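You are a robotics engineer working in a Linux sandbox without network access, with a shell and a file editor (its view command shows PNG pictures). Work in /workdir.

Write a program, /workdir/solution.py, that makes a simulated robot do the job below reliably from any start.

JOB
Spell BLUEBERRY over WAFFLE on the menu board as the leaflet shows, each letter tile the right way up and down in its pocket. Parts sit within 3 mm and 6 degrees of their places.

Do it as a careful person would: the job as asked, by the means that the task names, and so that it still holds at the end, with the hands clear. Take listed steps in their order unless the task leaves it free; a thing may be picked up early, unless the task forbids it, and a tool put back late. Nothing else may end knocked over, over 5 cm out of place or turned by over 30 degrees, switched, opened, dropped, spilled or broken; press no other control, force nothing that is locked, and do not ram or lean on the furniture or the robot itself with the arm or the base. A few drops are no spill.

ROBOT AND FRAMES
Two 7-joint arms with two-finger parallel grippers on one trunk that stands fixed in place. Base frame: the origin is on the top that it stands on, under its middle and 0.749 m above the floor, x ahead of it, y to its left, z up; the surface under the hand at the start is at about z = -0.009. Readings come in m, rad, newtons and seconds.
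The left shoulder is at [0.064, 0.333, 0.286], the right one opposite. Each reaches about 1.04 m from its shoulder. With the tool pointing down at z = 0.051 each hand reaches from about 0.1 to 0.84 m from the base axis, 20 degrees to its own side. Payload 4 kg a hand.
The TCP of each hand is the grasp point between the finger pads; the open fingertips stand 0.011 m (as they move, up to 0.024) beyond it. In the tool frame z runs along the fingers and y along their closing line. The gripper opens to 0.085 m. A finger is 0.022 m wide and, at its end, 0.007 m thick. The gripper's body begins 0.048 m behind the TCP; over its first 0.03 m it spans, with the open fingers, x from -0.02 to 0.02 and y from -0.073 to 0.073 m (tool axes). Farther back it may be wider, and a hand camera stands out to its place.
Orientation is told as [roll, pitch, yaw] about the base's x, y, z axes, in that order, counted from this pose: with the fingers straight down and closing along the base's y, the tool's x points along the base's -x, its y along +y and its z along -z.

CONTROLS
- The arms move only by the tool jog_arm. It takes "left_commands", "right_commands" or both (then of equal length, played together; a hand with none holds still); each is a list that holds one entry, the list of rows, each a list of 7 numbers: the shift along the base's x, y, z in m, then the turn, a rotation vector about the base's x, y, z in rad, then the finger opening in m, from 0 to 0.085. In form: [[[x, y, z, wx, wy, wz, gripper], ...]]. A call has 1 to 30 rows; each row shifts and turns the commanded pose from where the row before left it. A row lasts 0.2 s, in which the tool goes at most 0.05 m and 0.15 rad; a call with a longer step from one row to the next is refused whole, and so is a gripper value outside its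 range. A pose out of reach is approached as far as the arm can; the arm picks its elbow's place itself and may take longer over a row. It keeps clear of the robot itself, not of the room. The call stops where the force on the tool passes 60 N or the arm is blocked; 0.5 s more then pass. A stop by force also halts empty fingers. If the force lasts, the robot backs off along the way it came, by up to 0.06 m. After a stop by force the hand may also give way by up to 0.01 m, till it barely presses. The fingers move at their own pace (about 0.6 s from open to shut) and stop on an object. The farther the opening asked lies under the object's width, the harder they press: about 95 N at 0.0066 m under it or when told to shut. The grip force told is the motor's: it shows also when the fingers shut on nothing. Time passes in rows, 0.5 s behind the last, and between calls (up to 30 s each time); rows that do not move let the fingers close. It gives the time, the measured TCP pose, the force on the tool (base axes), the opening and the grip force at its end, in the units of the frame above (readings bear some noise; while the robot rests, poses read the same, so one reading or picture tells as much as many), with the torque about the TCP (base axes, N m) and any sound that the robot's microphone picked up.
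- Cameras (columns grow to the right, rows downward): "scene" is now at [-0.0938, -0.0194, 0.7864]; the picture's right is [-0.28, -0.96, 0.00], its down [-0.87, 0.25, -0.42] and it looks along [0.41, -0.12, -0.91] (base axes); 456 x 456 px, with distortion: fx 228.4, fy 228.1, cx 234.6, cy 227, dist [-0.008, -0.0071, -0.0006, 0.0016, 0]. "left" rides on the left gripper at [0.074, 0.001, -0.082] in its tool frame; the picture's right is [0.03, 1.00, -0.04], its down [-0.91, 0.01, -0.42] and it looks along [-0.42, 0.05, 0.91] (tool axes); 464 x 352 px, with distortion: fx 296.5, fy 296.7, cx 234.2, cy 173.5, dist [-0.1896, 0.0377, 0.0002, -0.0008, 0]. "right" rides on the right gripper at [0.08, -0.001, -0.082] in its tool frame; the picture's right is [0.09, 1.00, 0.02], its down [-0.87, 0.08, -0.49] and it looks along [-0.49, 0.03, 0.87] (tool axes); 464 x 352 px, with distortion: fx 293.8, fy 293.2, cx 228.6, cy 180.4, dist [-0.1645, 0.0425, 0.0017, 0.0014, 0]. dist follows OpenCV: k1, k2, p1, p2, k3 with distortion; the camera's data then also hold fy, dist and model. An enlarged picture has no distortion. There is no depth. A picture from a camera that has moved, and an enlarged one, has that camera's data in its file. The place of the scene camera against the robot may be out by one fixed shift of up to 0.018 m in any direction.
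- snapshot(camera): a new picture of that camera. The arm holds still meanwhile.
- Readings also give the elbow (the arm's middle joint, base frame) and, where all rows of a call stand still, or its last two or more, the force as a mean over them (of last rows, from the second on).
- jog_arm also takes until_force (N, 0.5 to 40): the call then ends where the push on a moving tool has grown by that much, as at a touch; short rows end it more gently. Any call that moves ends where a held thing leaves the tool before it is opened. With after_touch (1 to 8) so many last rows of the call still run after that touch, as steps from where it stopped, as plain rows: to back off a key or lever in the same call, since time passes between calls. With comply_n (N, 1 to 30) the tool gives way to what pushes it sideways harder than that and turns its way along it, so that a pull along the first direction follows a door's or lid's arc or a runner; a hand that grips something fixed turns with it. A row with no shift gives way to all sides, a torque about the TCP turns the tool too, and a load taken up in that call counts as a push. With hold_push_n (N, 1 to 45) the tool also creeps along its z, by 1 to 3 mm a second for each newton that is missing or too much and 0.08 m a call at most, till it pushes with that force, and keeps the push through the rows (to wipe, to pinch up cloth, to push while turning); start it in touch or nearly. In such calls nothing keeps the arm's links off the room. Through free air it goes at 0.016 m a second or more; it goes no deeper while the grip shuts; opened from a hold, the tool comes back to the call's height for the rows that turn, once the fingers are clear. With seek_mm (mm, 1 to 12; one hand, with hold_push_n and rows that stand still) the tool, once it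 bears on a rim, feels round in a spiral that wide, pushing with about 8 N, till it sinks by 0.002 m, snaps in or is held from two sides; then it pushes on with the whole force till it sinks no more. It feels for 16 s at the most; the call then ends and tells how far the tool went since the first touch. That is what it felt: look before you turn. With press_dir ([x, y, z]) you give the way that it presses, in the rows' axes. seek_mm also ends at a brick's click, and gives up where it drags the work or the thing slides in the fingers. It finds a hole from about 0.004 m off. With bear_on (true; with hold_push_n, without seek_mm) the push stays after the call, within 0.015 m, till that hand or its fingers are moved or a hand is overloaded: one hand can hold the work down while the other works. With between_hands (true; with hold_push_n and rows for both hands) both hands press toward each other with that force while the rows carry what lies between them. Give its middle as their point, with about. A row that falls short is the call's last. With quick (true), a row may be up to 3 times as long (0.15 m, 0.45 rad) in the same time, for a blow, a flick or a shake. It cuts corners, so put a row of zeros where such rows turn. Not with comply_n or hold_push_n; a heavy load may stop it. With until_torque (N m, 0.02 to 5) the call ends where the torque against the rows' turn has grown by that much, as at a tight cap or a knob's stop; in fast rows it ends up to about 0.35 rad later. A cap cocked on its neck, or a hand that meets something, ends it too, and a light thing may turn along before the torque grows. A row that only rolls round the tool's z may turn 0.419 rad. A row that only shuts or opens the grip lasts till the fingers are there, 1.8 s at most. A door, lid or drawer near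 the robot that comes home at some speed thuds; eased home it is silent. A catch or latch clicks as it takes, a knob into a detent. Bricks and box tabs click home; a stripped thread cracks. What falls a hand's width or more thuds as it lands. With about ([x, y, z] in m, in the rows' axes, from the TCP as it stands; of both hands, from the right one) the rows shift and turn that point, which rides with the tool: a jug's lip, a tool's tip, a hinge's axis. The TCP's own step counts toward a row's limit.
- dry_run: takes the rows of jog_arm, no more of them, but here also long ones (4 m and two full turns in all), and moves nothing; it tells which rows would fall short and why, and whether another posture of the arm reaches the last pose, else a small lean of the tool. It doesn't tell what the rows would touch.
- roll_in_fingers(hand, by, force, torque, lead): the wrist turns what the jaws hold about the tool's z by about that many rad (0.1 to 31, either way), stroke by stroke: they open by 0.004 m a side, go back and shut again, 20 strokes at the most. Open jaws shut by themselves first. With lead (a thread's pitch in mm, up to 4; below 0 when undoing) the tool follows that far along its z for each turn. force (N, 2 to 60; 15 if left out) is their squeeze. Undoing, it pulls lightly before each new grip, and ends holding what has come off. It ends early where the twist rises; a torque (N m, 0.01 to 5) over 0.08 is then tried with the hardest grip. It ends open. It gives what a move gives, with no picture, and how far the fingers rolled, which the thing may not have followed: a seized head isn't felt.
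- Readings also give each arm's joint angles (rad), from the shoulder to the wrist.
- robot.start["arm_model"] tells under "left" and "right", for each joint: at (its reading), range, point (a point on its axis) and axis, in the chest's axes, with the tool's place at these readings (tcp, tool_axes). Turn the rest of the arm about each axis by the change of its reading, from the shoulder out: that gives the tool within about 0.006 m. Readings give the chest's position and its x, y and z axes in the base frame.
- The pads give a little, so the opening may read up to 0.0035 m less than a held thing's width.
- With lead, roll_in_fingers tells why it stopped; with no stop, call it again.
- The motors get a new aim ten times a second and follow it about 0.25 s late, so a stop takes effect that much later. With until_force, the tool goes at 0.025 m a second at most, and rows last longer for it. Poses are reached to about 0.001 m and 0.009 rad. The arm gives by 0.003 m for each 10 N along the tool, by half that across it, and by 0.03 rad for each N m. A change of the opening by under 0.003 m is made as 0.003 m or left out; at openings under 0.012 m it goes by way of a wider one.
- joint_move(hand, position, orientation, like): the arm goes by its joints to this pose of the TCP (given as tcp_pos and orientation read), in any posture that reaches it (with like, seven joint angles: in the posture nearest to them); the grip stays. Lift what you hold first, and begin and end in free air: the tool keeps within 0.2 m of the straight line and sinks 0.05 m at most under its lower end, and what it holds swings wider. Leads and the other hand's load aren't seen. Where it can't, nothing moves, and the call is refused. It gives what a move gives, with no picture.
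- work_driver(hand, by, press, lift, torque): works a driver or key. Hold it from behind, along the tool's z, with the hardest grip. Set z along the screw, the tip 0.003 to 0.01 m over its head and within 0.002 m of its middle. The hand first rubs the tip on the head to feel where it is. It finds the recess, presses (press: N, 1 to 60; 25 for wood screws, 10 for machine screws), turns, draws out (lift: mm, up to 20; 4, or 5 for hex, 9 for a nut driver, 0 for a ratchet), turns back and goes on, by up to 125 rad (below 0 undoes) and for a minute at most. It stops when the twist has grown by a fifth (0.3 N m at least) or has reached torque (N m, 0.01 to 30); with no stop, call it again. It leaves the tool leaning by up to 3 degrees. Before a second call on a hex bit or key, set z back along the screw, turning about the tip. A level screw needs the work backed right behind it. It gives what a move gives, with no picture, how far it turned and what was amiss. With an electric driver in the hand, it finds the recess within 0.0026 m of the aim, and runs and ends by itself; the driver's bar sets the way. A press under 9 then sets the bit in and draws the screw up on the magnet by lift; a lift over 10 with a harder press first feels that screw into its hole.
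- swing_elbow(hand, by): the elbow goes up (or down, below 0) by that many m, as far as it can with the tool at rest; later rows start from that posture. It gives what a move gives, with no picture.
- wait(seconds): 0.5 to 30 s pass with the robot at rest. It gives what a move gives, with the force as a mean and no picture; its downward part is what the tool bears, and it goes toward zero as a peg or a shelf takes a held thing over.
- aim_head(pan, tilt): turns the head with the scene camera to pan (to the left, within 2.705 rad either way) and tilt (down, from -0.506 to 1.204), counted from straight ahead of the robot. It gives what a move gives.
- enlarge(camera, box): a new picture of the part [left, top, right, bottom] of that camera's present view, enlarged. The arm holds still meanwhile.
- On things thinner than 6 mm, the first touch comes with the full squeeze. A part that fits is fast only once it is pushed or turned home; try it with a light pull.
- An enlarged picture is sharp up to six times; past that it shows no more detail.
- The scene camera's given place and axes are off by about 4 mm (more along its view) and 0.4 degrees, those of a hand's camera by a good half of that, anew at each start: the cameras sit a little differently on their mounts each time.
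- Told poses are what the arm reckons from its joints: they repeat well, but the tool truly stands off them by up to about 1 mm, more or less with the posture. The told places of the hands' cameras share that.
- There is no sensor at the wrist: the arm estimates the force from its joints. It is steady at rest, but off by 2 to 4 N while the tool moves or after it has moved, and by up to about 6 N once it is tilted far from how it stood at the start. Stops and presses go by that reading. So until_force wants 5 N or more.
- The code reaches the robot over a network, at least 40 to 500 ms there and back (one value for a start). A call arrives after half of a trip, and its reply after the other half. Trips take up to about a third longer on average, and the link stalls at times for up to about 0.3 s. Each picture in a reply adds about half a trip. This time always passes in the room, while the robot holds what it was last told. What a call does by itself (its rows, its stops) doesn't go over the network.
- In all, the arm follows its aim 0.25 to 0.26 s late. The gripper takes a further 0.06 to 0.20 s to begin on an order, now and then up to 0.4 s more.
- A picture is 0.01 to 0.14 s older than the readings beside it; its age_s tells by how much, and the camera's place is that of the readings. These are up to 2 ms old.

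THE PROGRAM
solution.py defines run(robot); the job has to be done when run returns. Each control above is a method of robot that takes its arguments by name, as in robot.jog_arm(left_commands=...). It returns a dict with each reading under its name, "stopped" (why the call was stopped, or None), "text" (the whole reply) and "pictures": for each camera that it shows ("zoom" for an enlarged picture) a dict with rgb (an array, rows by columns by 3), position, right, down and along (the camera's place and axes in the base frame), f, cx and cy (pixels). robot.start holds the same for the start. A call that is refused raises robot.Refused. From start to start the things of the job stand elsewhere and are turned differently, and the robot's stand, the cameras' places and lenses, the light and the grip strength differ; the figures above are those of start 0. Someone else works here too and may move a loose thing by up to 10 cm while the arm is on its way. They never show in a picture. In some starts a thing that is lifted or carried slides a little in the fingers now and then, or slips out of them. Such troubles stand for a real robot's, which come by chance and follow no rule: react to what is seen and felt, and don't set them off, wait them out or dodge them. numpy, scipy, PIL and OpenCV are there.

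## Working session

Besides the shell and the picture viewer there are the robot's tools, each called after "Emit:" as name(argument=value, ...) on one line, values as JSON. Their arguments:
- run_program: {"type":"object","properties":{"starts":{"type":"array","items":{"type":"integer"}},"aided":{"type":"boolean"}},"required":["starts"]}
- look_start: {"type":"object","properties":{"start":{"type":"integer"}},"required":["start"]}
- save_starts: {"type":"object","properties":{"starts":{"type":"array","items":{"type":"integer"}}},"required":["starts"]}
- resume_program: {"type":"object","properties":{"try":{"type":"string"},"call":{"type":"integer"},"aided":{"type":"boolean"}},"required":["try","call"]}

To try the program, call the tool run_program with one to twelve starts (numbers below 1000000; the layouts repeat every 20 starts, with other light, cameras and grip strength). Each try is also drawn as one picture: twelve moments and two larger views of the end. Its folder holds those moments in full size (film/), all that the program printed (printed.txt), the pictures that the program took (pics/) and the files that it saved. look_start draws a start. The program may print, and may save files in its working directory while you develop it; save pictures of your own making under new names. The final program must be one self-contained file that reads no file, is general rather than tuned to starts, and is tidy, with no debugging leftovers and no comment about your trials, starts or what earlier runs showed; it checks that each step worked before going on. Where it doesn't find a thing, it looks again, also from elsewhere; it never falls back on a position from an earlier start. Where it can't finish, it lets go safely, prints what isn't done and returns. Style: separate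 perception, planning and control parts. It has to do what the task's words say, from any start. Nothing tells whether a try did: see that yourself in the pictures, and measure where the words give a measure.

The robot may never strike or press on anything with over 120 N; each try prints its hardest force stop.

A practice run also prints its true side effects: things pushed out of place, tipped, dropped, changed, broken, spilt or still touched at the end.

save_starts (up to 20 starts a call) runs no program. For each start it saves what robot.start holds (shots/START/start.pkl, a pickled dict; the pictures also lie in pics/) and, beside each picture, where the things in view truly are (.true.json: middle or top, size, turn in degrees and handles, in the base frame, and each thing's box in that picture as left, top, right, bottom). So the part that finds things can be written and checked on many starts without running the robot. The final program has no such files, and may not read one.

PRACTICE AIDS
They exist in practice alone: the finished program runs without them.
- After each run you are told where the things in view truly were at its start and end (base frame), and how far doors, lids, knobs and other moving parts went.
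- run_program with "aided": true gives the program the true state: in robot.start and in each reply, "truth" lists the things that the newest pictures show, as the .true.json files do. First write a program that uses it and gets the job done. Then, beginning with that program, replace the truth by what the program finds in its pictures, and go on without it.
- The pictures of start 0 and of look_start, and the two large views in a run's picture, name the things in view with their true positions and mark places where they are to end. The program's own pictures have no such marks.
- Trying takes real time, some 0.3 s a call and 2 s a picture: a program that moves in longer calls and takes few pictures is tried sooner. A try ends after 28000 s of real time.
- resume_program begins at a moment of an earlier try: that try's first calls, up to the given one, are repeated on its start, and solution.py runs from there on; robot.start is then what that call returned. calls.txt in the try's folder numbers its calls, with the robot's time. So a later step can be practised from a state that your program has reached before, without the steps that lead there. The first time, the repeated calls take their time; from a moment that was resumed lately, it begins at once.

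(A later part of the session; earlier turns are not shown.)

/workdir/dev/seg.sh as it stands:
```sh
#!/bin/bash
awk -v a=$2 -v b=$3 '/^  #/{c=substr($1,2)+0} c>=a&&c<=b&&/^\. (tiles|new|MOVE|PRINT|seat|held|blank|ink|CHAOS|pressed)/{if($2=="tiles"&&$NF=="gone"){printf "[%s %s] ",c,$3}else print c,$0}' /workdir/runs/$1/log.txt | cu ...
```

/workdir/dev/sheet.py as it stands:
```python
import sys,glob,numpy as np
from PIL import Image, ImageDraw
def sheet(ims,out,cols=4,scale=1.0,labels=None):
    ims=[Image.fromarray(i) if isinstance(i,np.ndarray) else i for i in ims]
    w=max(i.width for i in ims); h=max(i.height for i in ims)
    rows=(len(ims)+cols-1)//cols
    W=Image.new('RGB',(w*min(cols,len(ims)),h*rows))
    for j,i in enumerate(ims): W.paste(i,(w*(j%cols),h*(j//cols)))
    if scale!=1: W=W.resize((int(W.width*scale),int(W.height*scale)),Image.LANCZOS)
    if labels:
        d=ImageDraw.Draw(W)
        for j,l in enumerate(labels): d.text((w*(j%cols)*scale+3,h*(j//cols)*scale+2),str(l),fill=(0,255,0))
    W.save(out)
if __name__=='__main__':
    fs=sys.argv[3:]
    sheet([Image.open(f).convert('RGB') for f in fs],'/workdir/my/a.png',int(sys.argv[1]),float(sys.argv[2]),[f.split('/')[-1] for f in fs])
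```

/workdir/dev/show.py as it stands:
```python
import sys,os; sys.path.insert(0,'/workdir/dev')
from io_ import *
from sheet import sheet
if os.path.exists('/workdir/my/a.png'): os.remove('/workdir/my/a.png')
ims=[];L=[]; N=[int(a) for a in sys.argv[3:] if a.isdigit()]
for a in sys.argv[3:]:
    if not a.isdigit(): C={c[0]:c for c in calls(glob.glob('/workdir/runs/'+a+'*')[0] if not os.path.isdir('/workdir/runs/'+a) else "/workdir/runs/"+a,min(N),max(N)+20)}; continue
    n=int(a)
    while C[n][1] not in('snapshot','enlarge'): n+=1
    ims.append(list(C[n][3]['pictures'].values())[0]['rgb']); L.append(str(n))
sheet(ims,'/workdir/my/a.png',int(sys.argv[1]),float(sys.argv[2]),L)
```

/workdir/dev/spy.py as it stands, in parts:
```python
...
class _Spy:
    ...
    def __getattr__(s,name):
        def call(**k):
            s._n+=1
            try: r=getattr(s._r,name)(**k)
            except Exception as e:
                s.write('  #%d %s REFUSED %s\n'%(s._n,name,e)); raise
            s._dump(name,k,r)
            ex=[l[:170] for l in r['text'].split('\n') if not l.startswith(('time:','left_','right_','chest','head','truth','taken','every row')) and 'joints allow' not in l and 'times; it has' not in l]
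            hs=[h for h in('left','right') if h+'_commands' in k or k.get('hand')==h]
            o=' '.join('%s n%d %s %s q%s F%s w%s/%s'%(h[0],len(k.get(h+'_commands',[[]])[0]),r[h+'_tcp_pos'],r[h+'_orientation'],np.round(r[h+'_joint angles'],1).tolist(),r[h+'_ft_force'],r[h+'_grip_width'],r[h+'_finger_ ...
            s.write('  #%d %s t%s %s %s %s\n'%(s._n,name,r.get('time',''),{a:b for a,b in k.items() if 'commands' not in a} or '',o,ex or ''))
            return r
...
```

```bash
cd /workdir && grep -n "60 N\|overload\|passed" runs/019_start140/log.txt | cut -c1-500; awk '/^  #/{c=substr($1,2)+0} c>=176&&c<=188' runs/019_start140/log.txt | grep -v "dry_run" | cut -c1-330
```

```text
961:  #342 jog_arm t657.1 {'until_force': 35} r n7 [0.276,-0.0953,0.0363] [-0.006,0.002,-1.635] q[0.5,0.6,-0.4,2.3,0.6,0.4,0.1] F[-1.5,0.5,-1.6] w0.0377/60.0 ['stops so far: 1, the hardest at 60 N', 'stopped in row 7 (right hand): the force on the tool passed its limit at 60 N (the readings are from after the stop); the commanded pose is now the measured one']
964:  #343 jog_arm t658.5  r n3 [0.276,-0.0953,0.0362] [-0.005,0.002,-1.634] q[0.5,0.6,-0.4,2.3,0.6,0.4,0.1] F[-1.4,0.6,-2.5] w0.0484/0.1 ['stops so far: 1, the hardest at 60 N']
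965:  #344 jog_arm t659.8  r n3 [0.2761,-0.0959,0.0674] [-0.004,0.002,-1.636] q[0.5,0.5,-0.5,2.2,0.5,0.5,0.2] F[0.2,0.2,-0.9] w0.0484/0.0 ['stops so far: 1, the hardest at 60 N']
974:  #347 jog_arm t667.5  r n30 [0.4041,-0.3579,0.0672] [0.0,-0.005,1.101] q[0.3,0.5,0.5,2.2,-0.5,0.5,-1.5] F[0.4,3.4,-2.0] w0.0484/0.0 ['stops so far: 1, the hardest at 60 N']
976:  #348 jog_arm t669.8  r n8 [0.3961,-0.4308,0.0675] [0.005,0.0,0.276] q[0.2,0.6,0.7,2.2,-0.6,0.6,-1.9] F[1.2,2.4,-4.5] w0.0484/0.1 ['stops so far: 1, the hardest at 60 N']
981:  #350 jog_arm t671.4  r n3 [0.3957,-0.4311,0.0423] [-0.007,0.0,0.279] q[0.1,0.6,0.6,2.2,-0.7,0.5,-1.9] F[-1.0,0.4,-0.3] w0.0484/0.0 ['stops so far: 1, the hardest at 60 N']
983:  #351 jog_arm t673.6 {'until_force': 8} r n8 [0.3965,-0.4316,0.0225] [0.0,-0.005,0.278] q[0.1,0.7,0.5,2.2,-0.8,0.5,-1.8] F[-0.7,2.5,-1.4] w0.0484/0.0 ['stops so far: 1, the hardest at 60 N']
985:  #352 jog_arm t675.3  r n3 [0.3966,-0.4316,0.0228] [0.0,-0.005,0.279] q[0.1,0.7,0.5,2.2,-0.8,0.5,-1.8] F[-0.7,2.1,-0.8] w0.0377/62.9 ['stops so far: 1, the hardest at 60 N']
986:  #353 jog_arm t676.8  r n4 [0.3962,-0.431,0.0671] [0.0,-0.005,0.279] q[0.2,0.6,0.7,2.2,-0.6,0.6,-1.9] F[-2.1,1.6,-4.7] w0.0377/63.0 ['stops so far: 1, the hardest at 60 N']
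989:  #355 jog_arm t683.6  r n30 [0.3175,-0.172,0.0668] [-0.003,-0.003,-2.463] q[0.4,0.5,-0.2,2.3,0.3,0.4,-0.1] F[-1.1,0.5,-1.8] w0.0377/62.3 ['stops so far: 1, the hardest at 60 N']
991:  #356 jog_arm t685.8  r n8 [0.2734,-0.1321,0.0671] [0.002,-0.001,-1.642] q[0.4,0.5,-0.5,2.3,0.5,0.4,0.2] F[-0.6,0.8,-1.4] w0.0377/62.7 ['stops so far: 1, the hardest at 60 N']
998:  #358 jog_arm t688.1  r n2 [0.2728,-0.1313,0.0578] [0.002,-0.002,-1.644] q[0.4,0.5,-0.4,2.3,0.6,0.4,0.2] F[-1.3,1.0,-0.6] w0.0377/62.7 ['stops so far: 1, the hardest at 60 N']
1000:  #359 jog_arm t690.5 {'until_force': 12} r n9 [0.273,-0.1324,0.0368] [-0.002,-0.004,-1.639] q[0.5,0.6,-0.4,2.3,0.6,0.3,0.1] F[-0.1,-1.5,2.6] w0.0377/62.7 ['stops so far: 1, the hardest at 60 N']
1003:  #360 jog_arm t692.4  r n3 [0.273,-0.1324,0.0368] [-0.002,-0.004,-1.639] q[0.5,0.6,-0.4,2.3,0.6,0.3,0.1] F[0.2,0.2,-0.6] w0.0484/0.0 ['stops so far: 1, the hardest at 60 N']
1004:  #361 jog_arm t693.6  r n3 [0.2729,-0.1315,0.0673] [0.0,-0.004,-1.639] q[0.4,0.5,-0.5,2.3,0.5,0.4,0.2] F[0.9,1.8,-1.5] w0.0484/0.0 ['stops so far: 1, the hardest at 60 N']
1013:  #364 jog_arm t699.3  r n18 [0.2206,0.1471,0.0676] [-0.002,0.211,0.282] q[0.6,1.1,-1.0,1.4,0.7,1.2,1.7] F[0.6,0.3,-3.5] w0.0484/0.1 ['stops so far: 1, the hardest at 60 N']
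1018:  #366 jog_arm t700.9  r n3 [0.2205,0.1472,0.0432] [-0.002,0.211,0.281] q[0.7,1.1,-1.0,1.5,0.8,1.1,1.7] F[0.3,1.4,-1.0] w0.0484/0.2 ['stops so far: 1, the hardest at 60 N']
1020:  #367 jog_arm t703.1 {'until_force': 8} r n8 [0.2206,0.1477,0.0235] [-0.002,0.211,0.281] q[0.7,1.2,-1.0,1.5,0.8,1.1,1.7] F[-0.1,1.5,-1.0] w0.0484/0.1 ['stops so far: 1, the hardest at 60 N']
1022:  #368 jog_arm t704.8  r n3 [0.2205,0.1476,0.0235] [-0.002,0.21,0.281] q[0.7,1.2,-1.0,1.5,0.8,1.1,1.7] F[-0.1,1.2,-0.5] w0.0377/56.1 ['stops so far: 1, the hardest at 60 N']
1023:  #369 jog_arm t706.2  r n4 [0.2207,0.1476,0.0677] [-0.002,0.211,0.281] q[0.6,1.1,-1.0,1.4,0.7,1.2,1.7] F[-1.9,1.9,-0.9] w0.0377/55.7 ['stops so far: 1, the hardest at 60 N']
1026:  #371 jog_arm t713.0  r n30 [0.2763,-0.0721,0.0684] [0.157,-0.038,3.035] q[0.9,0.6,-0.0,2.0,0.1,0.7,-1.1] F[-1.0,1.6,-0.9] w0.0377/56.2 ['stops so far: 1, the hardest at 60 N']
1028:  #372 jog_arm t716.5  r n14 [0.2723,-0.1658,0.0674] [-0.002,0.211,1.51] q[1.2,0.5,0.5,2.3,-0.2,0.6,-2.2] F[-1.3,1.3,-1.9] w0.0377/56.2 ['stops so far: 1, the hardest at 60 N']
1035:  #374 jog_arm t719.0  r n2 [0.2711,-0.1673,0.0572] [0.0,0.211,1.501] q[1.2,0.5,0.5,2.3,-0.2,0.5,-2.2] F[-1.3,1.3,-0.3] w0.0377/56.2 ['stops so far: 1, the hardest at 60 N']
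1037:  #375 jog_arm t721.4 {'until_force': 12} r n9 [0.2713,-0.1666,0.0372] [-0.002,0.209,1.501] q[1.2,0.6,0.5,2.3,-0.2,0.5,-2.2] F[-0.5,2.2,8.3] w0.0377/56.3 ['stops so far: 1, the hardest at 60 N']
1040:  #376 jog_arm t723.2  r n3 [0.2713,-0.1667,0.0372] [0.0,0.211,1.501] q[1.2,0.6,0.5,2.3,-0.2,0.5,-2.2] F[-0.3,2.3,0.1] w0.0484/0.0 ['stops so far: 1, the hardest at 60 N']
1041:  #377 jog_arm t724.5  r n3 [0.2708,-0.167,0.0685] [0.0,0.209,1.501] q[1.2,0.5,0.5,2.3,-0.2,0.6,-2.2] F[-1.5,2.1,-3.5] w0.0484/0.0 ['stops so far: 1, the hardest at 60 N']
1050:  #380 jog_arm t731.8  r n28 [0.3297,0.3266,0.0682] [0.005,0.208,-1.656] q[1.0,1.1,-0.4,0.9,0.4,1.0,0.1] F[-1.2,1.0,-1.3] w0.0484/0.0 ['stops so far: 1, the hardest at 60 N']
1055:  #382 jog_arm t733.3  r n3 [0.3297,0.3249,0.044] [0.005,0.208,-1.658] q[1.0,1.1,-0.4,1.0,0.4,0.9,0.1] F[-1.4,0.3,-0.1] w0.0484/0.1 ['stops so far: 1, the hardest at 60 N']
1057:  #383 jog_arm t735.5 {'until_force': 8} r n8 [0.3299,0.3255,0.0241] [0.005,0.208,-1.658] q[1.0,1.1,-0.4,1.0,0.4,0.9,0.1] F[-2.9,0.7,0.3] w0.0484/0.0 ['stops so far: 1, the hardest at 60 N']
1059:  #384 jog_arm t737.2  r n3 [0.3297,0.3257,0.0245] [-0.002,0.209,-1.658] q[1.0,1.1,-0.4,1.0,0.4,0.9,0.1] F[-3.6,0.1,-0.7] w0.0377/62.9 ['stops so far: 1, the hardest at 60 N']
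1060:  #385 jog_arm t738.6  r n4 [0.3295,0.3251,0.0689] [-0.002,0.209,-1.658] q[1.0,1.1,-0.5,1.0,0.4,1.0,0.1] F[-2.7,1.1,-1.7] w0.0377/62.7 ['stops so far: 1, the hardest at 60 N']
1063:  #387 jog_arm t745.0  r n28 [0.2682,-0.2035,0.0683] [-0.002,0.211,1.513] q[1.2,0.5,0.6,2.4,-0.2,0.5,-2.1] F[1.0,1.0,-2.7] w0.0377/62.7 ['stops so far: 1, the hardest at 60 N']
1070:  #389 jog_arm t747.1  r n2 [0.2683,-0.2036,0.0581] [-0.002,0.213,1.504] q[1.1,0.5,0.5,2.4,-0.2,0.5,-2.1] F[0.9,2.2,-1.1] w0.0377/62.1 ['stops so far: 1, the hardest at 60 N']
1072:  #390 jog_arm t749.6 {'until_force': 12} r n9 [0.2689,-0.2026,0.0381] [0.0,0.208,1.503] q[1.1,0.6,0.5,2.4,-0.3,0.4,-2.0] F[-1.7,1.5,6.2] w0.0377/62.6 ['stops so far: 1, the hardest at 60 N']
1075:  #391 jog_arm t751.5  r n3 [0.2687,-0.2027,0.0381] [0.0,0.208,1.501] q[1.1,0.6,0.5,2.4,-0.3,0.4,-2.1] F[-2.2,2.8,-1.3] w0.0484/0.0 ['stops so far: 1, the hardest at 60 N']
1076:  #392 jog_arm t752.8  r n3 [0.2681,-0.2033,0.069] [0.0,0.206,1.503] q[1.2,0.5,0.6,2.4,-0.2,0.5,-2.1] F[-2.4,3.0,-2.6] w0.0484/0.1 ['stops so far: 1, the hardest at 60 N']
1085:  #395 jog_arm t759.2  r n24 [0.3335,-0.5082,0.0695] [-0.002,0.21,-2.138] q[-1.2,0.6,-0.6,2.2,0.3,0.5,1.4] F[-2.3,1.2,-1.5] w0.0484/0.1 ['stops so far: 1, the hardest at 60 N']
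1090:  #397 jog_arm t761.1  r n3 [0.3334,-0.5077,0.044] [-0.002,0.208,-2.138] q[-1.2,0.7,-0.6,2.2,0.3,0.4,1.4] F[-3.4,1.0,-1.3] w0.0484/0.1 ['stops so far: 1, the hardest at 60 N']
1092:  #398 jog_arm t763.4 {'until_force': 8} r n8 [0.333,-0.5082,0.0241] [0.003,0.211,-2.142] q[-1.2,0.7,-0.5,2.2,0.4,0.3,1.4] F[-2.6,-0.4,0.0] w0.0484/0.1 ['stops so far: 1, the hardest at 60 N']
1094:  #399 jog_arm t764.8  r n3 [0.3329,-0.5082,0.0243] [0.003,0.211,-2.143] q[-1.2,0.7,-0.5,2.2,0.4,0.3,1.4] F[-2.5,-0.6,0.5] w0.0377/56.4 ['stops so far: 1, the hardest at 60 N']
1095:  #400 jog_arm t766.2  r n4 [0.3331,-0.5085,0.0688] [0.003,0.211,-2.143] q[-1.2,0.6,-0.6,2.2,0.3,0.5,1.4] F[-1.9,0.2,-3.8] w0.0377/55.8 ['stops so far: 1, the hardest at 60 N']
1098:  #402 jog_arm t773.1  r n30 [0.2704,-0.2455,0.0686] [-0.007,0.199,1.389] q[-0.2,0.8,-1.2,2.4,1.1,1.0,2.7] F[-2.3,0.8,-1.3] w0.0377/56.0 ['stops so far: 1, the hardest at 60 N']
1100:  #403 jog_arm t774.1  r n2 [0.2663,-0.2412,0.0692] [0.002,0.209,1.503] q[-0.2,0.8,-1.2,2.4,1.1,1.0,2.8] F[-0.6,1.3,0.6] w0.0377/56.1 ['stops so far: 1, the hardest at 60 N']
1107:  #405 jog_arm t776.2  r n2 [0.2666,-0.2413,0.0587] [0.002,0.209,1.511] q[-0.2,0.8,-1.2,2.4,1.1,1.0,2.8] F[-1.4,2.7,-0.7] w0.0377/56.2 ['stops so far: 1, the hardest at 60 N']
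1109:  #406 jog_arm t778.9 {'until_force': 12} r n9 [0.2672,-0.2405,0.0418] [0.002,0.209,1.511] q[-0.1,0.9,-1.1,2.4,1.2,1.0,2.7] F[-2.6,2.4,0.5] w0.0377/55.4 ['stops so far: 1, the hardest at 60 N', "stopped in row 9 (right hand): the force on the tool changed by as much as was asked; the commanded pose now lies on the row's line, as far along as the tool got"]
1112:  #407 jog_arm t781.0 {'until_force': 35} r n7 [0.2668,-0.2403,0.039] [0.0,0.204,1.51] q[-0.1,0.9,-1.1,2.4,1.2,1.0,2.7] F[-0.7,4.1,0.1] w0.0377/56.1 ['stops so far: 1, the hardest at 60 N']
1115:  #408 jog_arm t782.4  r n3 [0.2674,-0.2416,0.0394] [0.001,0.213,1.51] q[-0.1,0.9,-1.1,2.4,1.2,1.0,2.7] F[-1.0,1.3,0.3] w0.0484/0.1 ['stops so far: 1, the hardest at 60 N']
1116:  #409 jog_arm t783.5  r n2 [0.2667,-0.2408,0.0689] [0.001,0.211,1.51] q[-0.2,0.8,-1.2,2.4,1.1,1.0,2.8] F[-2.0,2.5,-2.5] w0.0484/0.2 ['stops so far: 1, the hardest at 60 N']
1123:  #411 swing_elbow t785.7 {'hand': 'right', 'by': 0.3} r n0 [0.2673,-0.2413,0.0693] [0.001,0.213,1.51] q[-0.0,0.6,-0.9,2.4,0.9,0.7,3.0] F[-1.1,1.2,0.3] w0.0484/0.1 ['right hand out of reach, approached as far as the arm can: row 1', 'stops so far: 1, the hardest at 60 N']
1126:  #413 jog_arm t792.9  r n30 [0.3046,-0.4084,0.0691] [-0.056,-0.208,-2.049] q[-0.1,0.4,0.0,2.3,0.3,0.5,0.9] F[-0.8,1.2,-1.2] w0.0484/0.1 ['stops so far: 1, the hardest at 60 N']
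1128:  #414 jog_arm t799.5  r n30 [0.2081,-0.5765,0.0691] [0.098,0.18,0.668] q[-0.1,0.7,1.0,2.3,-0.6,0.6,-0.9] F[-2.5,2.4,-2.8] w0.0484/0.2 ['stops so far: 1, the hardest at 60 N']
1130:  #415 jog_arm t801.3  r n6 [0.1798,-0.5973,0.0693] [-0.004,0.208,0.065] q[-0.2,0.7,1.1,2.3,-0.7,0.7,-1.2] F[-1.5,1.0,-1.8] w0.0484/0.2 ['stops so far: 1, the hardest at 60 N']
1135:  #417 jog_arm t803.0  r n3 [0.1808,-0.5961,0.0436] [-0.002,0.21,0.075] q[-0.2,0.8,1.1,2.3,-0.8,0.6,-1.2] F[-0.6,1.3,0.2] w0.0484/0.1 ['stops so far: 1, the hardest at 60 N']
1137:  #418 jog_arm t805.3 {'until_force': 8} r n8 [0.1809,-0.5958,0.0237] [-0.002,0.21,0.073] q[-0.3,0.8,1.0,2.3,-0.9,0.6,-1.1] F[-1.3,1.0,-1.2] w0.0484/0.0 ['stops so far: 1, the hardest at 60 N']
1139:  #419 jog_arm t807.3  r n3 [0.1809,-0.5958,0.024] [0.007,0.206,0.077] q[-0.3,0.8,1.0,2.3,-0.9,0.6,-1.1] F[-2.0,0.6,-1.5] w0.0377/62.4 ['stops so far: 1, the hardest at 60 N']
1140:  #420 jog_arm t808.7  r n4 [0.1811,-0.5955,0.0681] [0.007,0.206,0.077] q[-0.2,0.7,1.1,2.3,-0.7,0.7,-1.2] F[-1.0,0.6,-3.5] w0.0377/62.4 ['stops so far: 1, the hardest at 60 N']
1143:  #422 jog_arm t815.5  r n30 [0.3229,-0.2958,0.0674] [-0.063,-0.105,-2.625] q[0.1,0.4,0.0,2.3,-0.1,0.5,0.5] F[-2.6,0.9,-3.0] w0.0377/62.6 ['stops so far: 1, the hardest at 60 N']
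1145:  #423 jog_arm t820.8  r n23 [0.18,-0.105,0.0676] [0.001,0.21,-0.004] q[0.3,0.6,-0.8,2.3,0.5,0.5,1.7] F[-3.1,0.7,-1.8] w0.0377/62.7 ['stops so far: 1, the hardest at 60 N']
1150:  #425 jog_arm t822.5  r n3 [0.1799,-0.1051,0.044] [0.001,0.21,-0.005] q[0.4,0.7,-0.7,2.3,0.5,0.4,1.7] F[-2.1,2.6,1.2] w0.0377/62.2 ['stops so far: 1, the hardest at 60 N']
1152:  #426 jog_arm t824.9 {'until_force': 12} r n9 [0.1799,-0.1048,0.0238] [0.005,0.208,-0.004] q[0.4,0.7,-0.6,2.4,0.6,0.4,1.6] F[-0.5,1.0,4.8] w0.0377/62.4 ['stops so far: 1, the hardest at 60 N']
1155:  #427 jog_arm t826.8  r n3 [0.1798,-0.1048,0.0239] [0.004,0.21,-0.006] q[0.4,0.7,-0.6,2.4,0.6,0.4,1.6] F[0.1,1.6,0.1] w0.0484/0.0 ['stops so far: 1, the hardest at 60 N']
1156:  #428 jog_arm t828.2  r n4 [0.1795,-0.1054,0.069] [0.004,0.208,-0.006] q[0.3,0.6,-0.8,2.3,0.5,0.5,1.7] F[-1.2,1.9,-3.3] w0.0484/0.1 ['stops so far: 1, the hardest at 60 N']
1162:  #430 swing_elbow t830.7 {'hand': 'right', 'by': 0.3} r n0 [0.1792,-0.1054,0.0688] [0.001,0.211,-0.005] q[0.6,0.5,-0.3,2.3,-0.1,0.5,2.3] F[-0.4,1.2,-0.7] w0.0484/0.0 ['right hand out of reach, approached as far as the arm can: row 1', 'stops so far: 1, the hardest at 60 N']
1165:  #432 jog_arm t837.8  r n30 [0.301,-0.6489,0.2936] [-0.056,-0.007,2.753] q[-0.3,0.3,0.9,1.6,-0.3,1.4,0.8] F[-1.0,2.7,-5.0] w0.0484/0.1 ['stops so far: 1, the hardest at 60 N']
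1167:  #433 jog_arm t840.7  r n11 [0.0606,-0.7789,0.3689] [-0.002,0.0,1.578] q[-0.9,0.5,1.2,1.3,-0.4,1.6,0.4] F[0.9,0.8,-3.9] w0.0484/0.0 ['stops so far: 1, the hardest at 60 N']
1170:  #435 jog_arm t848.2  l n30 [0.3484,0.0246,0.1176] [-0.002,0.002,-2.873] q[0.8,0.5,-0.0,1.9,0.0,0.8,-1.1] F[0.6,-1.4,2.7] w0.0484/0.2 ['stops so far: 1, the hardest at 60 N']
1172:  #436 jog_arm t850.5  l n8 [0.1771,-0.105,0.065] [-0.003,0.002,3.137] q[1.3,0.7,-0.1,1.8,0.1,0.7,-1.4] F[1.6,0.0,1.5] w0.0484/0.1 ['stops so far: 1, the hardest at 60 N']
1177:  #438 jog_arm t852.1  l n3 [0.1771,-0.1043,0.0416] [-0.003,0.002,3.137] q[1.3,0.7,-0.0,1.8,0.1,0.6,-1.4] F[1.4,-1.0,3.9] w0.0484/0.0 ['stops so far: 1, the hardest at 60 N']
1179:  #439 jog_arm t854.3 {'until_force': 8} l n8 [0.1768,-0.1046,0.0217] [-0.002,0.002,3.137] q[1.3,0.7,-0.0,1.8,0.1,0.6,-1.4] F[-0.4,-2.4,3.9] w0.0484/0.1 ['stops so far: 1, the hardest at 60 N']
1181:  #440 jog_arm t856.7  l n3 [0.1768,-0.1046,0.0219] [-0.002,0.002,3.137] q[1.3,0.7,-0.0,1.8,0.1,0.6,-1.4] F[-0.4,-2.4,4.6] w0.0377/62.0 ['stops so far: 1, the hardest at 60 N']
1182:  #441 jog_arm t858.1  l n4 [0.1759,-0.1047,0.0652] [-0.002,0.002,3.137] q[1.3,0.7,-0.1,1.8,0.1,0.7,-1.3] F[1.7,-1.6,3.4] w0.0377/62.9 ['stops so far: 1, the hardest at 60 N']
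1185:  #443 jog_arm t862.0  l n15 [0.2645,-0.2806,0.0661] [0.004,0.0,1.506] q[1.1,1.1,-0.5,1.0,0.4,1.2,0.2] F[1.8,-0.2,2.8] w0.0377/62.2 ['stops so far: 1, the hardest at 60 N']
1192:  #445 jog_arm t863.8  l n2 [0.2637,-0.2799,0.0562] [0.002,0.0,1.508] q[1.1,1.1,-0.4,1.0,0.4,1.2,0.2] F[0.3,-2.2,2.5] w0.0377/61.8 ['stops so far: 1, the hardest at 60 N']
1194:  #446 jog_arm t866.2 {'until_force': 12} l n9 [0.2633,-0.28,0.0361] [0.0,0.002,1.508] q[1.1,1.1,-0.4,1.0,0.4,1.1,0.2] F[0.5,0.5,7.1] w0.0377/62.1 ['stops so far: 1, the hardest at 60 N']
1197:  #447 jog_arm t867.7  l n3 [0.2633,-0.2804,0.0341] [0.0,0.002,1.508] q[1.1,1.1,-0.4,1.0,0.4,1.1,0.2] F[1.7,-0.2,3.2] w0.0484/0.1 ['stops so far: 1, the hardest at 60 N']
1198:  #448 jog_arm t868.9  l n3 [0.2637,-0.28,0.068] [0.0,0.002,1.508] q[1.1,1.1,-0.4,1.0,0.4,1.2,0.2] F[0.5,-0.9,2.9] w0.0484/0.0 ['stops so far: 1, the hardest at 60 N']
1206:  #451 jog_arm t873.4  l n16 [0.2746,-0.0951,0.1578] [0.005,0.447,-3.138] q[1.5,0.5,0.2,1.8,0.5,0.8,-1.7] F[1.9,-2.2,1.0] w0.0853/0.1 ['stops so far: 1, the hardest at 60 N']
1213:  #454 jog_arm t879.1  l n22 [0.3138,-0.2638,0.1569] [0.003,0.452,0.784] q[0.6,1.0,-0.9,1.1,0.3,1.1,1.1] F[-0.3,0.1,4.5] w0.0853/0.0 ['stops so far: 1, the hardest at 60 N']
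1220:  #457 jog_arm t886.7  l n30 [0.373,0.61,0.2992] [-0.002,0.002,-2.88] q[-0.7,0.3,0.0,1.6,-0.0,1.3,0.5] F[1.5,0.6,3.3] w0.0853/0.0 ['stops so far: 1, the hardest at 60 N']
1222:  #458 jog_arm t890.1  l n13 [0.0599,0.7797,0.368] [0.0,0.0,-1.569] q[-1.3,0.3,0.4,1.3,-0.1,1.6,0.1] F[0.8,0.2,2.9] w0.0853/0.0 ['stops so far: 1, the hardest at 60 N']
  #176 jog_arm t377.4  l n15 [0.3402,-0.1178,0.0684] [-0.003,-0.003,1.503] q[1.1,0.8,0.1,1.5,-0.1,0.8,0.7] F[0.2,-1.7,2.0] w0.0377/59.3 
. off [-0.4 0.1 0.9 2.8 -3.2 -0.6]
  #177 snapshot t {'camera': 'left'}  
. held match 0.92 [-0.0 0.1 -1.6 20.7 13.7 6.1]
. board fit 305 0.897
. board [-0.165 -1.6 0.0] -93.7
. tiles B gone 
  #178 jog_arm t379.5  l n2 [0.3407,-0.1186,0.0579] [0.002,0.0,1.513] q[1.1,0.8,0.1,1.5,-0.1,0.8,0.7] F[0.1,0.1,2.5] w0.0377/59.6 
. off [0.4 -0.1 0.6 0.5 2.1 2.7]
  #179 jog_arm t382.0 {'until_force': 12} l n9 [0.3406,-0.1187,0.0408] [0.0,0.005,1.512] q[1.1,0.8,0.1,1.5,-0.1,0.8,0.7] F[-0.6,3.1,12.0] w0.0377/59.9 
. off [0.3 -0.2 5.5 -4.6 0.4 1.7]
. seat [0.3 -0.2 3.5 -4.6 0.4 1.7] [-0.7 3.0 9.5]
  #180 jog_arm t383.6 {'until_force': 35} l n5 [0.3406,-0.1187,0.0407] [0.002,0.004,1.51] q[1.1,0.8,0.1,1.5,-0.1,0.8,0.7] F[0.1,1.8,8.4] w0.0377/59.4 
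. off [0.3 -0.2 3.4 -3.5 2.3 -0.3]
. pressed [0.3 -0.2 3.4 -3.5 2.3 -0.3] [0.0 1.7 5.9]
. sought [0.0 0.5 0.0]
  #181 jog_arm t384.9  l n3 [0.3406,-0.1184,0.0678] [0.0,0.002,1.513] q[1.1,0.8,0.1,1.5,-0.1,0.8,0.7] F[1.7,0.8,2.3] w0.0377/59.3 
. off [0.3 0.1 0.3 -1.6 0.2 2.7]
  #182 snapshot t {'camera': 'left'}  
. held match 0.917 [0.0 0.6 -1.0 19.0 14.1 9.8]
. board fit 308 0.917
. board [-0.143 0.0261 0.0] -93.7
. tiles B gone 
  #183 jog_arm t387.1  l n2 [0.3403,-0.1179,0.0578] [0.002,0.0,1.513] q[1.1,0.8,0.1,1.5,-0.1,0.8,0.7] F[3.0,-1.1,0.6] w0.0377/59.6 
. off [0.1 0.1 0.4 0.9 2.2 2.9]
  #184 jog_arm t389.9 {'until_force': 12} l n9 [0.3404,-0.1183,0.0406] [0.0,0.005,1.511] q[1.1,0.8,0.1,1.5,-0.1,0.8,0.7] F[0.3,-1.2,3.1] w0.0377/59.8 ["stopped in row 9 (left hand): the force on the tool changed by as much as was asked; the commanded pose now lies on the row's line, as far along as the tool got"]
. off [0.2 -0.3 5.2 -4.2 0.5 0.9]
. seat [0.2 -0.3 3.2 -4.2 0.5 0.9] [-2.7 -0.1 2.5]
  #185 jog_arm t392.1 {'until_force': 35} l n8 [0.3405,-0.1181,0.0375] [-0.002,-0.002,1.51] q[1.1,0.8,0.1,1.5,-0.1,0.8,0.7] F[1.4,-2.5,2.7] w0.0377/59.5 
. off [0.3 -0.1 0.1 2.7 -2.0 -0.1]
. pressed [0.3 -0.1 0.1 2.7 -2.0 -0.1] [-1.6 -1.4 2.1]
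  #186 jog_arm t393.6  l n3 [0.3405,-0.118,0.0374] [-0.002,-0.002,1.51] q[1.1,0.8,0.1,1.5,-0.1,0.8,0.7] F[1.9,-0.7,2.6] w0.0484/0.1 
  #187 jog_arm t394.8  l n3 [0.3406,-0.1173,0.0677] [-0.002,0.0,1.51] q[1.1,0.8,0.1,1.5,-0.1,0.8,0.7] F[1.5,-1.5,-0.4] w0.0484/0.0 
. off [0.4 0.7 0.2 0.7 -1.8 -0.1]
  #188 snapshot t {'camera': 'left'}  
. board fit 295 0.831
. board [0.0316 0.175 0.0] -93.7
. new tile U [0.341 -0.119 0.0238] -93.9 0
. tiles LBU gone 
. MOVE 3 E left 0 0 0 0.01 [0.428 0.0423 0.00869] [0.338 -0.156 0.0238]
```

```bash
cd /workdir && cat dev/seats.py; grep -h "^. seat\|^. pressed" runs/019_start140/log.txt | cut -c1-100
```

```text
import sys,time,itertools,copy,re; sys.path.insert(0,'/workdir/dev')
from io_ import *
def placements(name):
    """(letter,pocket,side,quarter,lean,n_pick_view,n_close,n_held_view,n_feel,n_release,n_after_view,jam)"""
    out=[]; cur=None
    for l in open(glob.glob('/workdir/runs/'+name)[0]+'/log.txt'):
        a=l.split()
        if a[0][0]=='#': 
            n=int(a[0][1:])
            if cur is None: continue
            if a[1]=='snapshot':
                if 'feel' in cur and 'after' not in cur: cur['after']=n
                elif 'pickfeel' not in cur: cur['pickview']=n
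            if "until_force" in l and 'pickfeel' not in cur: cur['pickfeel']=n
            if 'feel' in cur and 'rel' not in cur and re.search(r'/0\.\d\s',l): cur['rel']=n
        elif a[1]=='MOVE':
            cur=dict(pocket=None if a[2]=='None' else int(a[2]),letter=a[3],side=a[4],q=int(a[5]),lean=int(a[6])); out.append(cur)
        elif cur and a[1]=='held' : cur['held']=n; cur['nh']=cur.get('nh',0)+1
        elif cur and a[1]=='seat' and 'feel' not in cur: cur['feel']=n
        elif cur and a[1]=='sought': cur['sought']=n
    return [c for c in out if 'after' in c and c['nh']==1 and 'rel' in c]
def tool(S,r,h): return S.frame(r[h+'_tcp_pos'],S.Rotation.from_euler('xyz',r[h+'_orientation']).as_matrix()@S.TOOL_DOWN)
if __name__=='__main__':
  S=lib()
  for name in sys.argv[1:]:
    C,V,W=load(S,name); R={c[0]:c[3] for c in C}; print(name,'scale %.4f table %.4f'%(W[max(W)].scale,W[max(W)].table))
    for c in placements(name):
        if c['pocket'] is None: continue
        h=c['side']; w=W[c['after']]; g=[g for g in S.grips(((c['lean'],),(10,),(0,)),w.scale) if g.quarter==c['q']][0]
        T=tool(S,V[c['held']].r,h); held=w.held_tile(V[c['held']],c['letter'],T@S.inverse(g.tool)); ld=S.inverse(T)@held
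        P=w.pocket(c['pocket']); sg=1 if c['q']==2 else -1
        seat=S.fit_tile(V[c['after']],c['letter'],P,w.scale,S.LYING).pose; lv=S.fit_tile(V[c['after']],c['letter'],P,w.scale,S.LEVEL).pose
        f=lambda p:(S.apply(S.inverse(P),p[:3,3])*1e3*[sg,sg,1]).round(1).tolist()
        F=(np.subtract(R[c['feel']][h+'_ft_force'],R[c['feel']-1][h+'_ft_force'])@P[:3,:3]*[sg,sg,1]).round(0).tolist()
        print(' ',c['letter'],h[0],c['q'],'%2d'%c['lean'],'inhand',f(P@g.tool@ld),'feel',f(tool(S,R[c['feel']],h)@ld),'F',F,'seated',f(seat)[:2],'z',f(lv)[2],'JAM' if 'sought' in c else '')
. seat [0.2 -0.1 -0.6 -0.4 -1.9 0.0] [-0.4 0.2 4.9]
. seat [-0.4 -0.6 -1.0 -2.0 3.2 -0.0] [-2.2 -3.2 5.2]
. seat [0.4 0.4 1.6 -5.5 -3.9 3.9] [0.0 -0.4 9.8]
. seat [0.3 -0.2 3.5 -4.6 0.4 1.7] [-0.7 3.0 9.5]
. pressed [0.3 -0.2 3.4 -3.5 2.3 -0.3] [0.0 1.7 5.9]
. seat [0.2 -0.3 3.2 -4.2 0.5 0.9] [-2.7 -0.1 2.5]
. pressed [0.3 -0.1 0.1 2.7 -2.0 -0.1] [-1.6 -1.4 2.1]
. seat [-0.1 -0.0 3.6 1.6 -3.0 4.0] [-3.7 2.6 10.0]
. pressed [-0.1 -0.0 3.6 1.6 -2.0 6.0] [-2.6 1.3 6.3]
. seat [-0.0 -0.4 0.8 1.4 -1.8 3.7] [-2.9 1.5 6.0]
. seat [0.4 -0.1 -0.1 -0.3 -0.9 -2.0] [1.0 1.8 7.7]
. seat [0.3 -0.4 0.5 2.3 -3.1 -4.1] [-2.6 -0.8 4.4]
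. seat [0.5 0.1 2.9 -2.8 -2.7 0.1] [0.2 3.7 9.5]
. pressed [0.6 0.3 2.8 -2.8 -2.7 0.1] [0.8 2.2 5.8]
. seat [0.3 0.3 -0.8 -1.4 -1.7 0.1] [0.3 1.1 0.2]
. seat [0.3 -0.1 2.5 -0.3 -1.8 -0.8] [0.3 3.1 2.2]
. pressed [0.2 0.0 2.4 -2.4 -3.5 0.0] [-0.4 3.9 5.2]
. seat [-0.2 -0.6 -0.3 1.8 -1.0 -3.9] [1.8 -2.9 3.0]
. seat [0.2 -0.3 2.9 -3.9 -3.7 -1.5] [-4.3 2.4 5.9]
. pressed [0.4 -0.2 2.8 -3.9 -3.7 -1.5] [-2.7 0.7 4.0]
. seat [-0.1 0.0 2.3 3.4 -0.2 2.6] [-2.1 2.4 5.4]
. pressed [0.1 0.3 2.0 5.5 1.6 2.2] [-2.1 1.1 3.2]
. seat [0.1 -0.5 2.1 3.4 0.7 3.4] [1.4 2.2 4.5]
. seat [0.4 -0.1 0.2 -1.8 2.0 -1.1] [0.3 -1.0 6.2]
. seat [0.5 -0.1 2.9 -0.2 -4.0 2.8] [0.6 -1.4 1.6]
. pressed [-0.0 -0.2 -0.7 2.4 5.9 1.8] [0.2 -0.9 0.6]
. seat [-0.5 -0.8 -1.6 -3.9 2.4 2.3] [1.2 -2.5 3.2]
. seat [0.5 0.2 -0.6 0.4 -2.0 -1.6] [0.8 0.9 8.6]
. seat [0.4 0.1 -0.2 1.5 -0.1 0.8] [-2.6 -0.7 7.3]
. seat [0.1 0.6 1.9 0.6 1.9 1.4] [-1.2 -0.3 1.2]
. pressed [-0.3 0.8 -0.9 5.5 -0.4 0.9] [0.7 1.4 0.8]
. seat [0.1 0.4 -0.1 4.9 -1.7 -4.3] [1.6 -1.6 3.6]
. seat [-0.6 0.2 -0.1 -1.8 0.1 -0.4] [0.2 2.7 4.6]
```

```bash
cd /workdir && sed -i "s/'taken','every row'/'taken','every row','stops so far'/" dev/spy.py; awk '/^  #/{c=substr($1,2)+0} c>=86&&c<=142' runs/019_start148/log.txt | grep -v "dry_run\|^. off\|jog_arm\|snapshot" | cut -c1-150; grep calibrated runs/019_start148/log.txt | cut -c1-260; echo; dev/seg.sh 019_start145 150 200 160
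```

```text
  #88 enlarge t {'camera': 'scene', 'box': [136, 96, 311, 271]}  
. MOVE 0 B left 0 0 0 0.01 [0.46 0.358 0.0113] [0.406 0.0644 0.0266]
. board fit 0 0
. tiles B gone 
. held match 0.946 [0.2 1.3 -0.2 -18.9 5.9 0.5]
. board fit 121 0.992
. board fit 74 0.638
. tiles A gone 
. seat [-0.1 -1.1 5.8 -0.4 0.1 4.2] [0.0 0.8 2.9]
. sought [0.0 0.5 0.0]
. held match 0.947 [0.0 -0.4 0.2 -17.9 5.6 -1.9]
. board fit 123 1
. board fit 77 0.647
. tiles A gone 
. seat [0.9 0.2 5.1 2.2 -0.2 2.1] [1.0 0.7 0.0]
. sought [0.41 0.787 0.0]
. held match 0.947 [0.1 -0.8 -0.4 -18.0 3.6 -2.8]
. board fit 123 1
. board fit 77 0.647
. tiles A gone 
. seat [0.4 -0.1 4.6 0.6 -2.0 -3.6] [-1.1 -0.9 0.9]
. sought [0.0226 0.47 0.0]
. held match 0.954 [0.2 -0.1 -0.3 17.5 -3.5 0.8]
. tiles  gone 
. seat [0.5 -0.4 1.3 -0.4 0.1 1.1] [2.6 -0.4 9.1]
. board fit 0 0
. new tile B [0.461 0.358 0.0113] 71.1 0
. tiles B gone 
. PRINT Setback: the B does not go down.
. board fit 685 0.983
. board [-0.825 1.1 -2.78e-14] -97.5
. tiles RYAE gone 
. board fit 791 0.997
. board [0.0517 0.347 0.0] -97.5
. tiles FR gone 
. MOVE 0 B left 2 0 0 0.31 [0.461 0.358 0.0113] [0.405 0.0659 0.0266]
. board fit 0 0
. tiles TB gone 
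. held match 0.945 [-0.5 -0.1 1.4 34.2 -4.4 0.3]
. board fit 194 0.946
. board [-0.579 -1.2 0.0] -97.7
. tiles  gone 
. seat [0.2 0.3 3.0 -0.4 0.0 0.3] [0.8 -0.6 -1.8]
. pressed [-0.1 0.3 0.1 1.6 -0.2 -1.7] [1.9 1.0 -0.6]
. board fit 188 0.787
. board [0.454 -0.0755 0.0] -97.6
. new tile B [0.406 0.0646 0.0266] -97.5 0
. tiles AYB gone 
  #141 swing_elbow t328.7 {'hand': 'left', 'by': 0.3} l n0 [0.4061,0.0645,0.0704] [0.0,-0.001,1.433] q[0.4,0.6,-0.3,1.9,0.3,0.7,0.8] F[-1.5,1.3,0.7] w
. MOVE 1 L right 2 0 0 0.01 [0.45 -0.386 0.0113] [0.401 0.0277 0.0266]
. calibrated 172 0.383 [0.00597 0.00111 0.00281 -0.000515 -0.00195 0.00813 -0.000216 0.00014 -0.000484 -0.00302 0.00081 0.00142 0.00316 0.000464 0.000306 -0.00104 0.0042 0.00155 -0.00576 0.953]
. calibrated 176 0.429 [0.00666 0.00108 0.00306 -0.000443 -0.00266 0.00801 -0.000279 0.000193 -0.00061 -0.00276 0.000995 0.000742 0.00297 0.000675 0.000496 -0.000433 0.00433 0.00176 -0.00585 0.954]

155 . new tile B [0.275 -0.242 0.0353] 108 9.23
[155 BE] 155 . PRINT Setback: the right hand lost its tile.
[158 BELU] [161 UEBE] 161 . MOVE 4 B left 0 0 0 0.0993 [0.274 -0.243 0.032] [0.309 -0.099 0.032]
[168 B] [169 B] 169 . PRINT Setback: the B does not show where it was.
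[172 BLTRUE] [175 LUPEBR] 175 . MOVE 4 B left 0 12 0.316 2.06 [0.274 -0.242 0.0357] [0.309 -0.0987 0.032]
[178 B] [179 B] 179 . PRINT Setback: the B does not show where it was.
[182 BLTRUE] [185 UPLBRE] 185 . MOVE None B left 1 0 0 2.76 [0.274 -0.242 0.0362] [0.132 -0.165 0.0152]
[188 B] 195 . held match 0.918 [-0.2 -0.3 -0.6 0.0 -0.4 -5.3]
[195 E] 197 . seat [0.0 -0.0 1.3 5.0 -7.0 1.8] [0.8 3.0 6.2]
200 . new tile B [0.132 -0.165 0.0152] 0.448 0
[200 BE] 
```

```bash
cd /workdir && python3 dev/show.py 3 1 019_start148 99 103 107 019_start145 155 168 178
```

```text
(no output)
```

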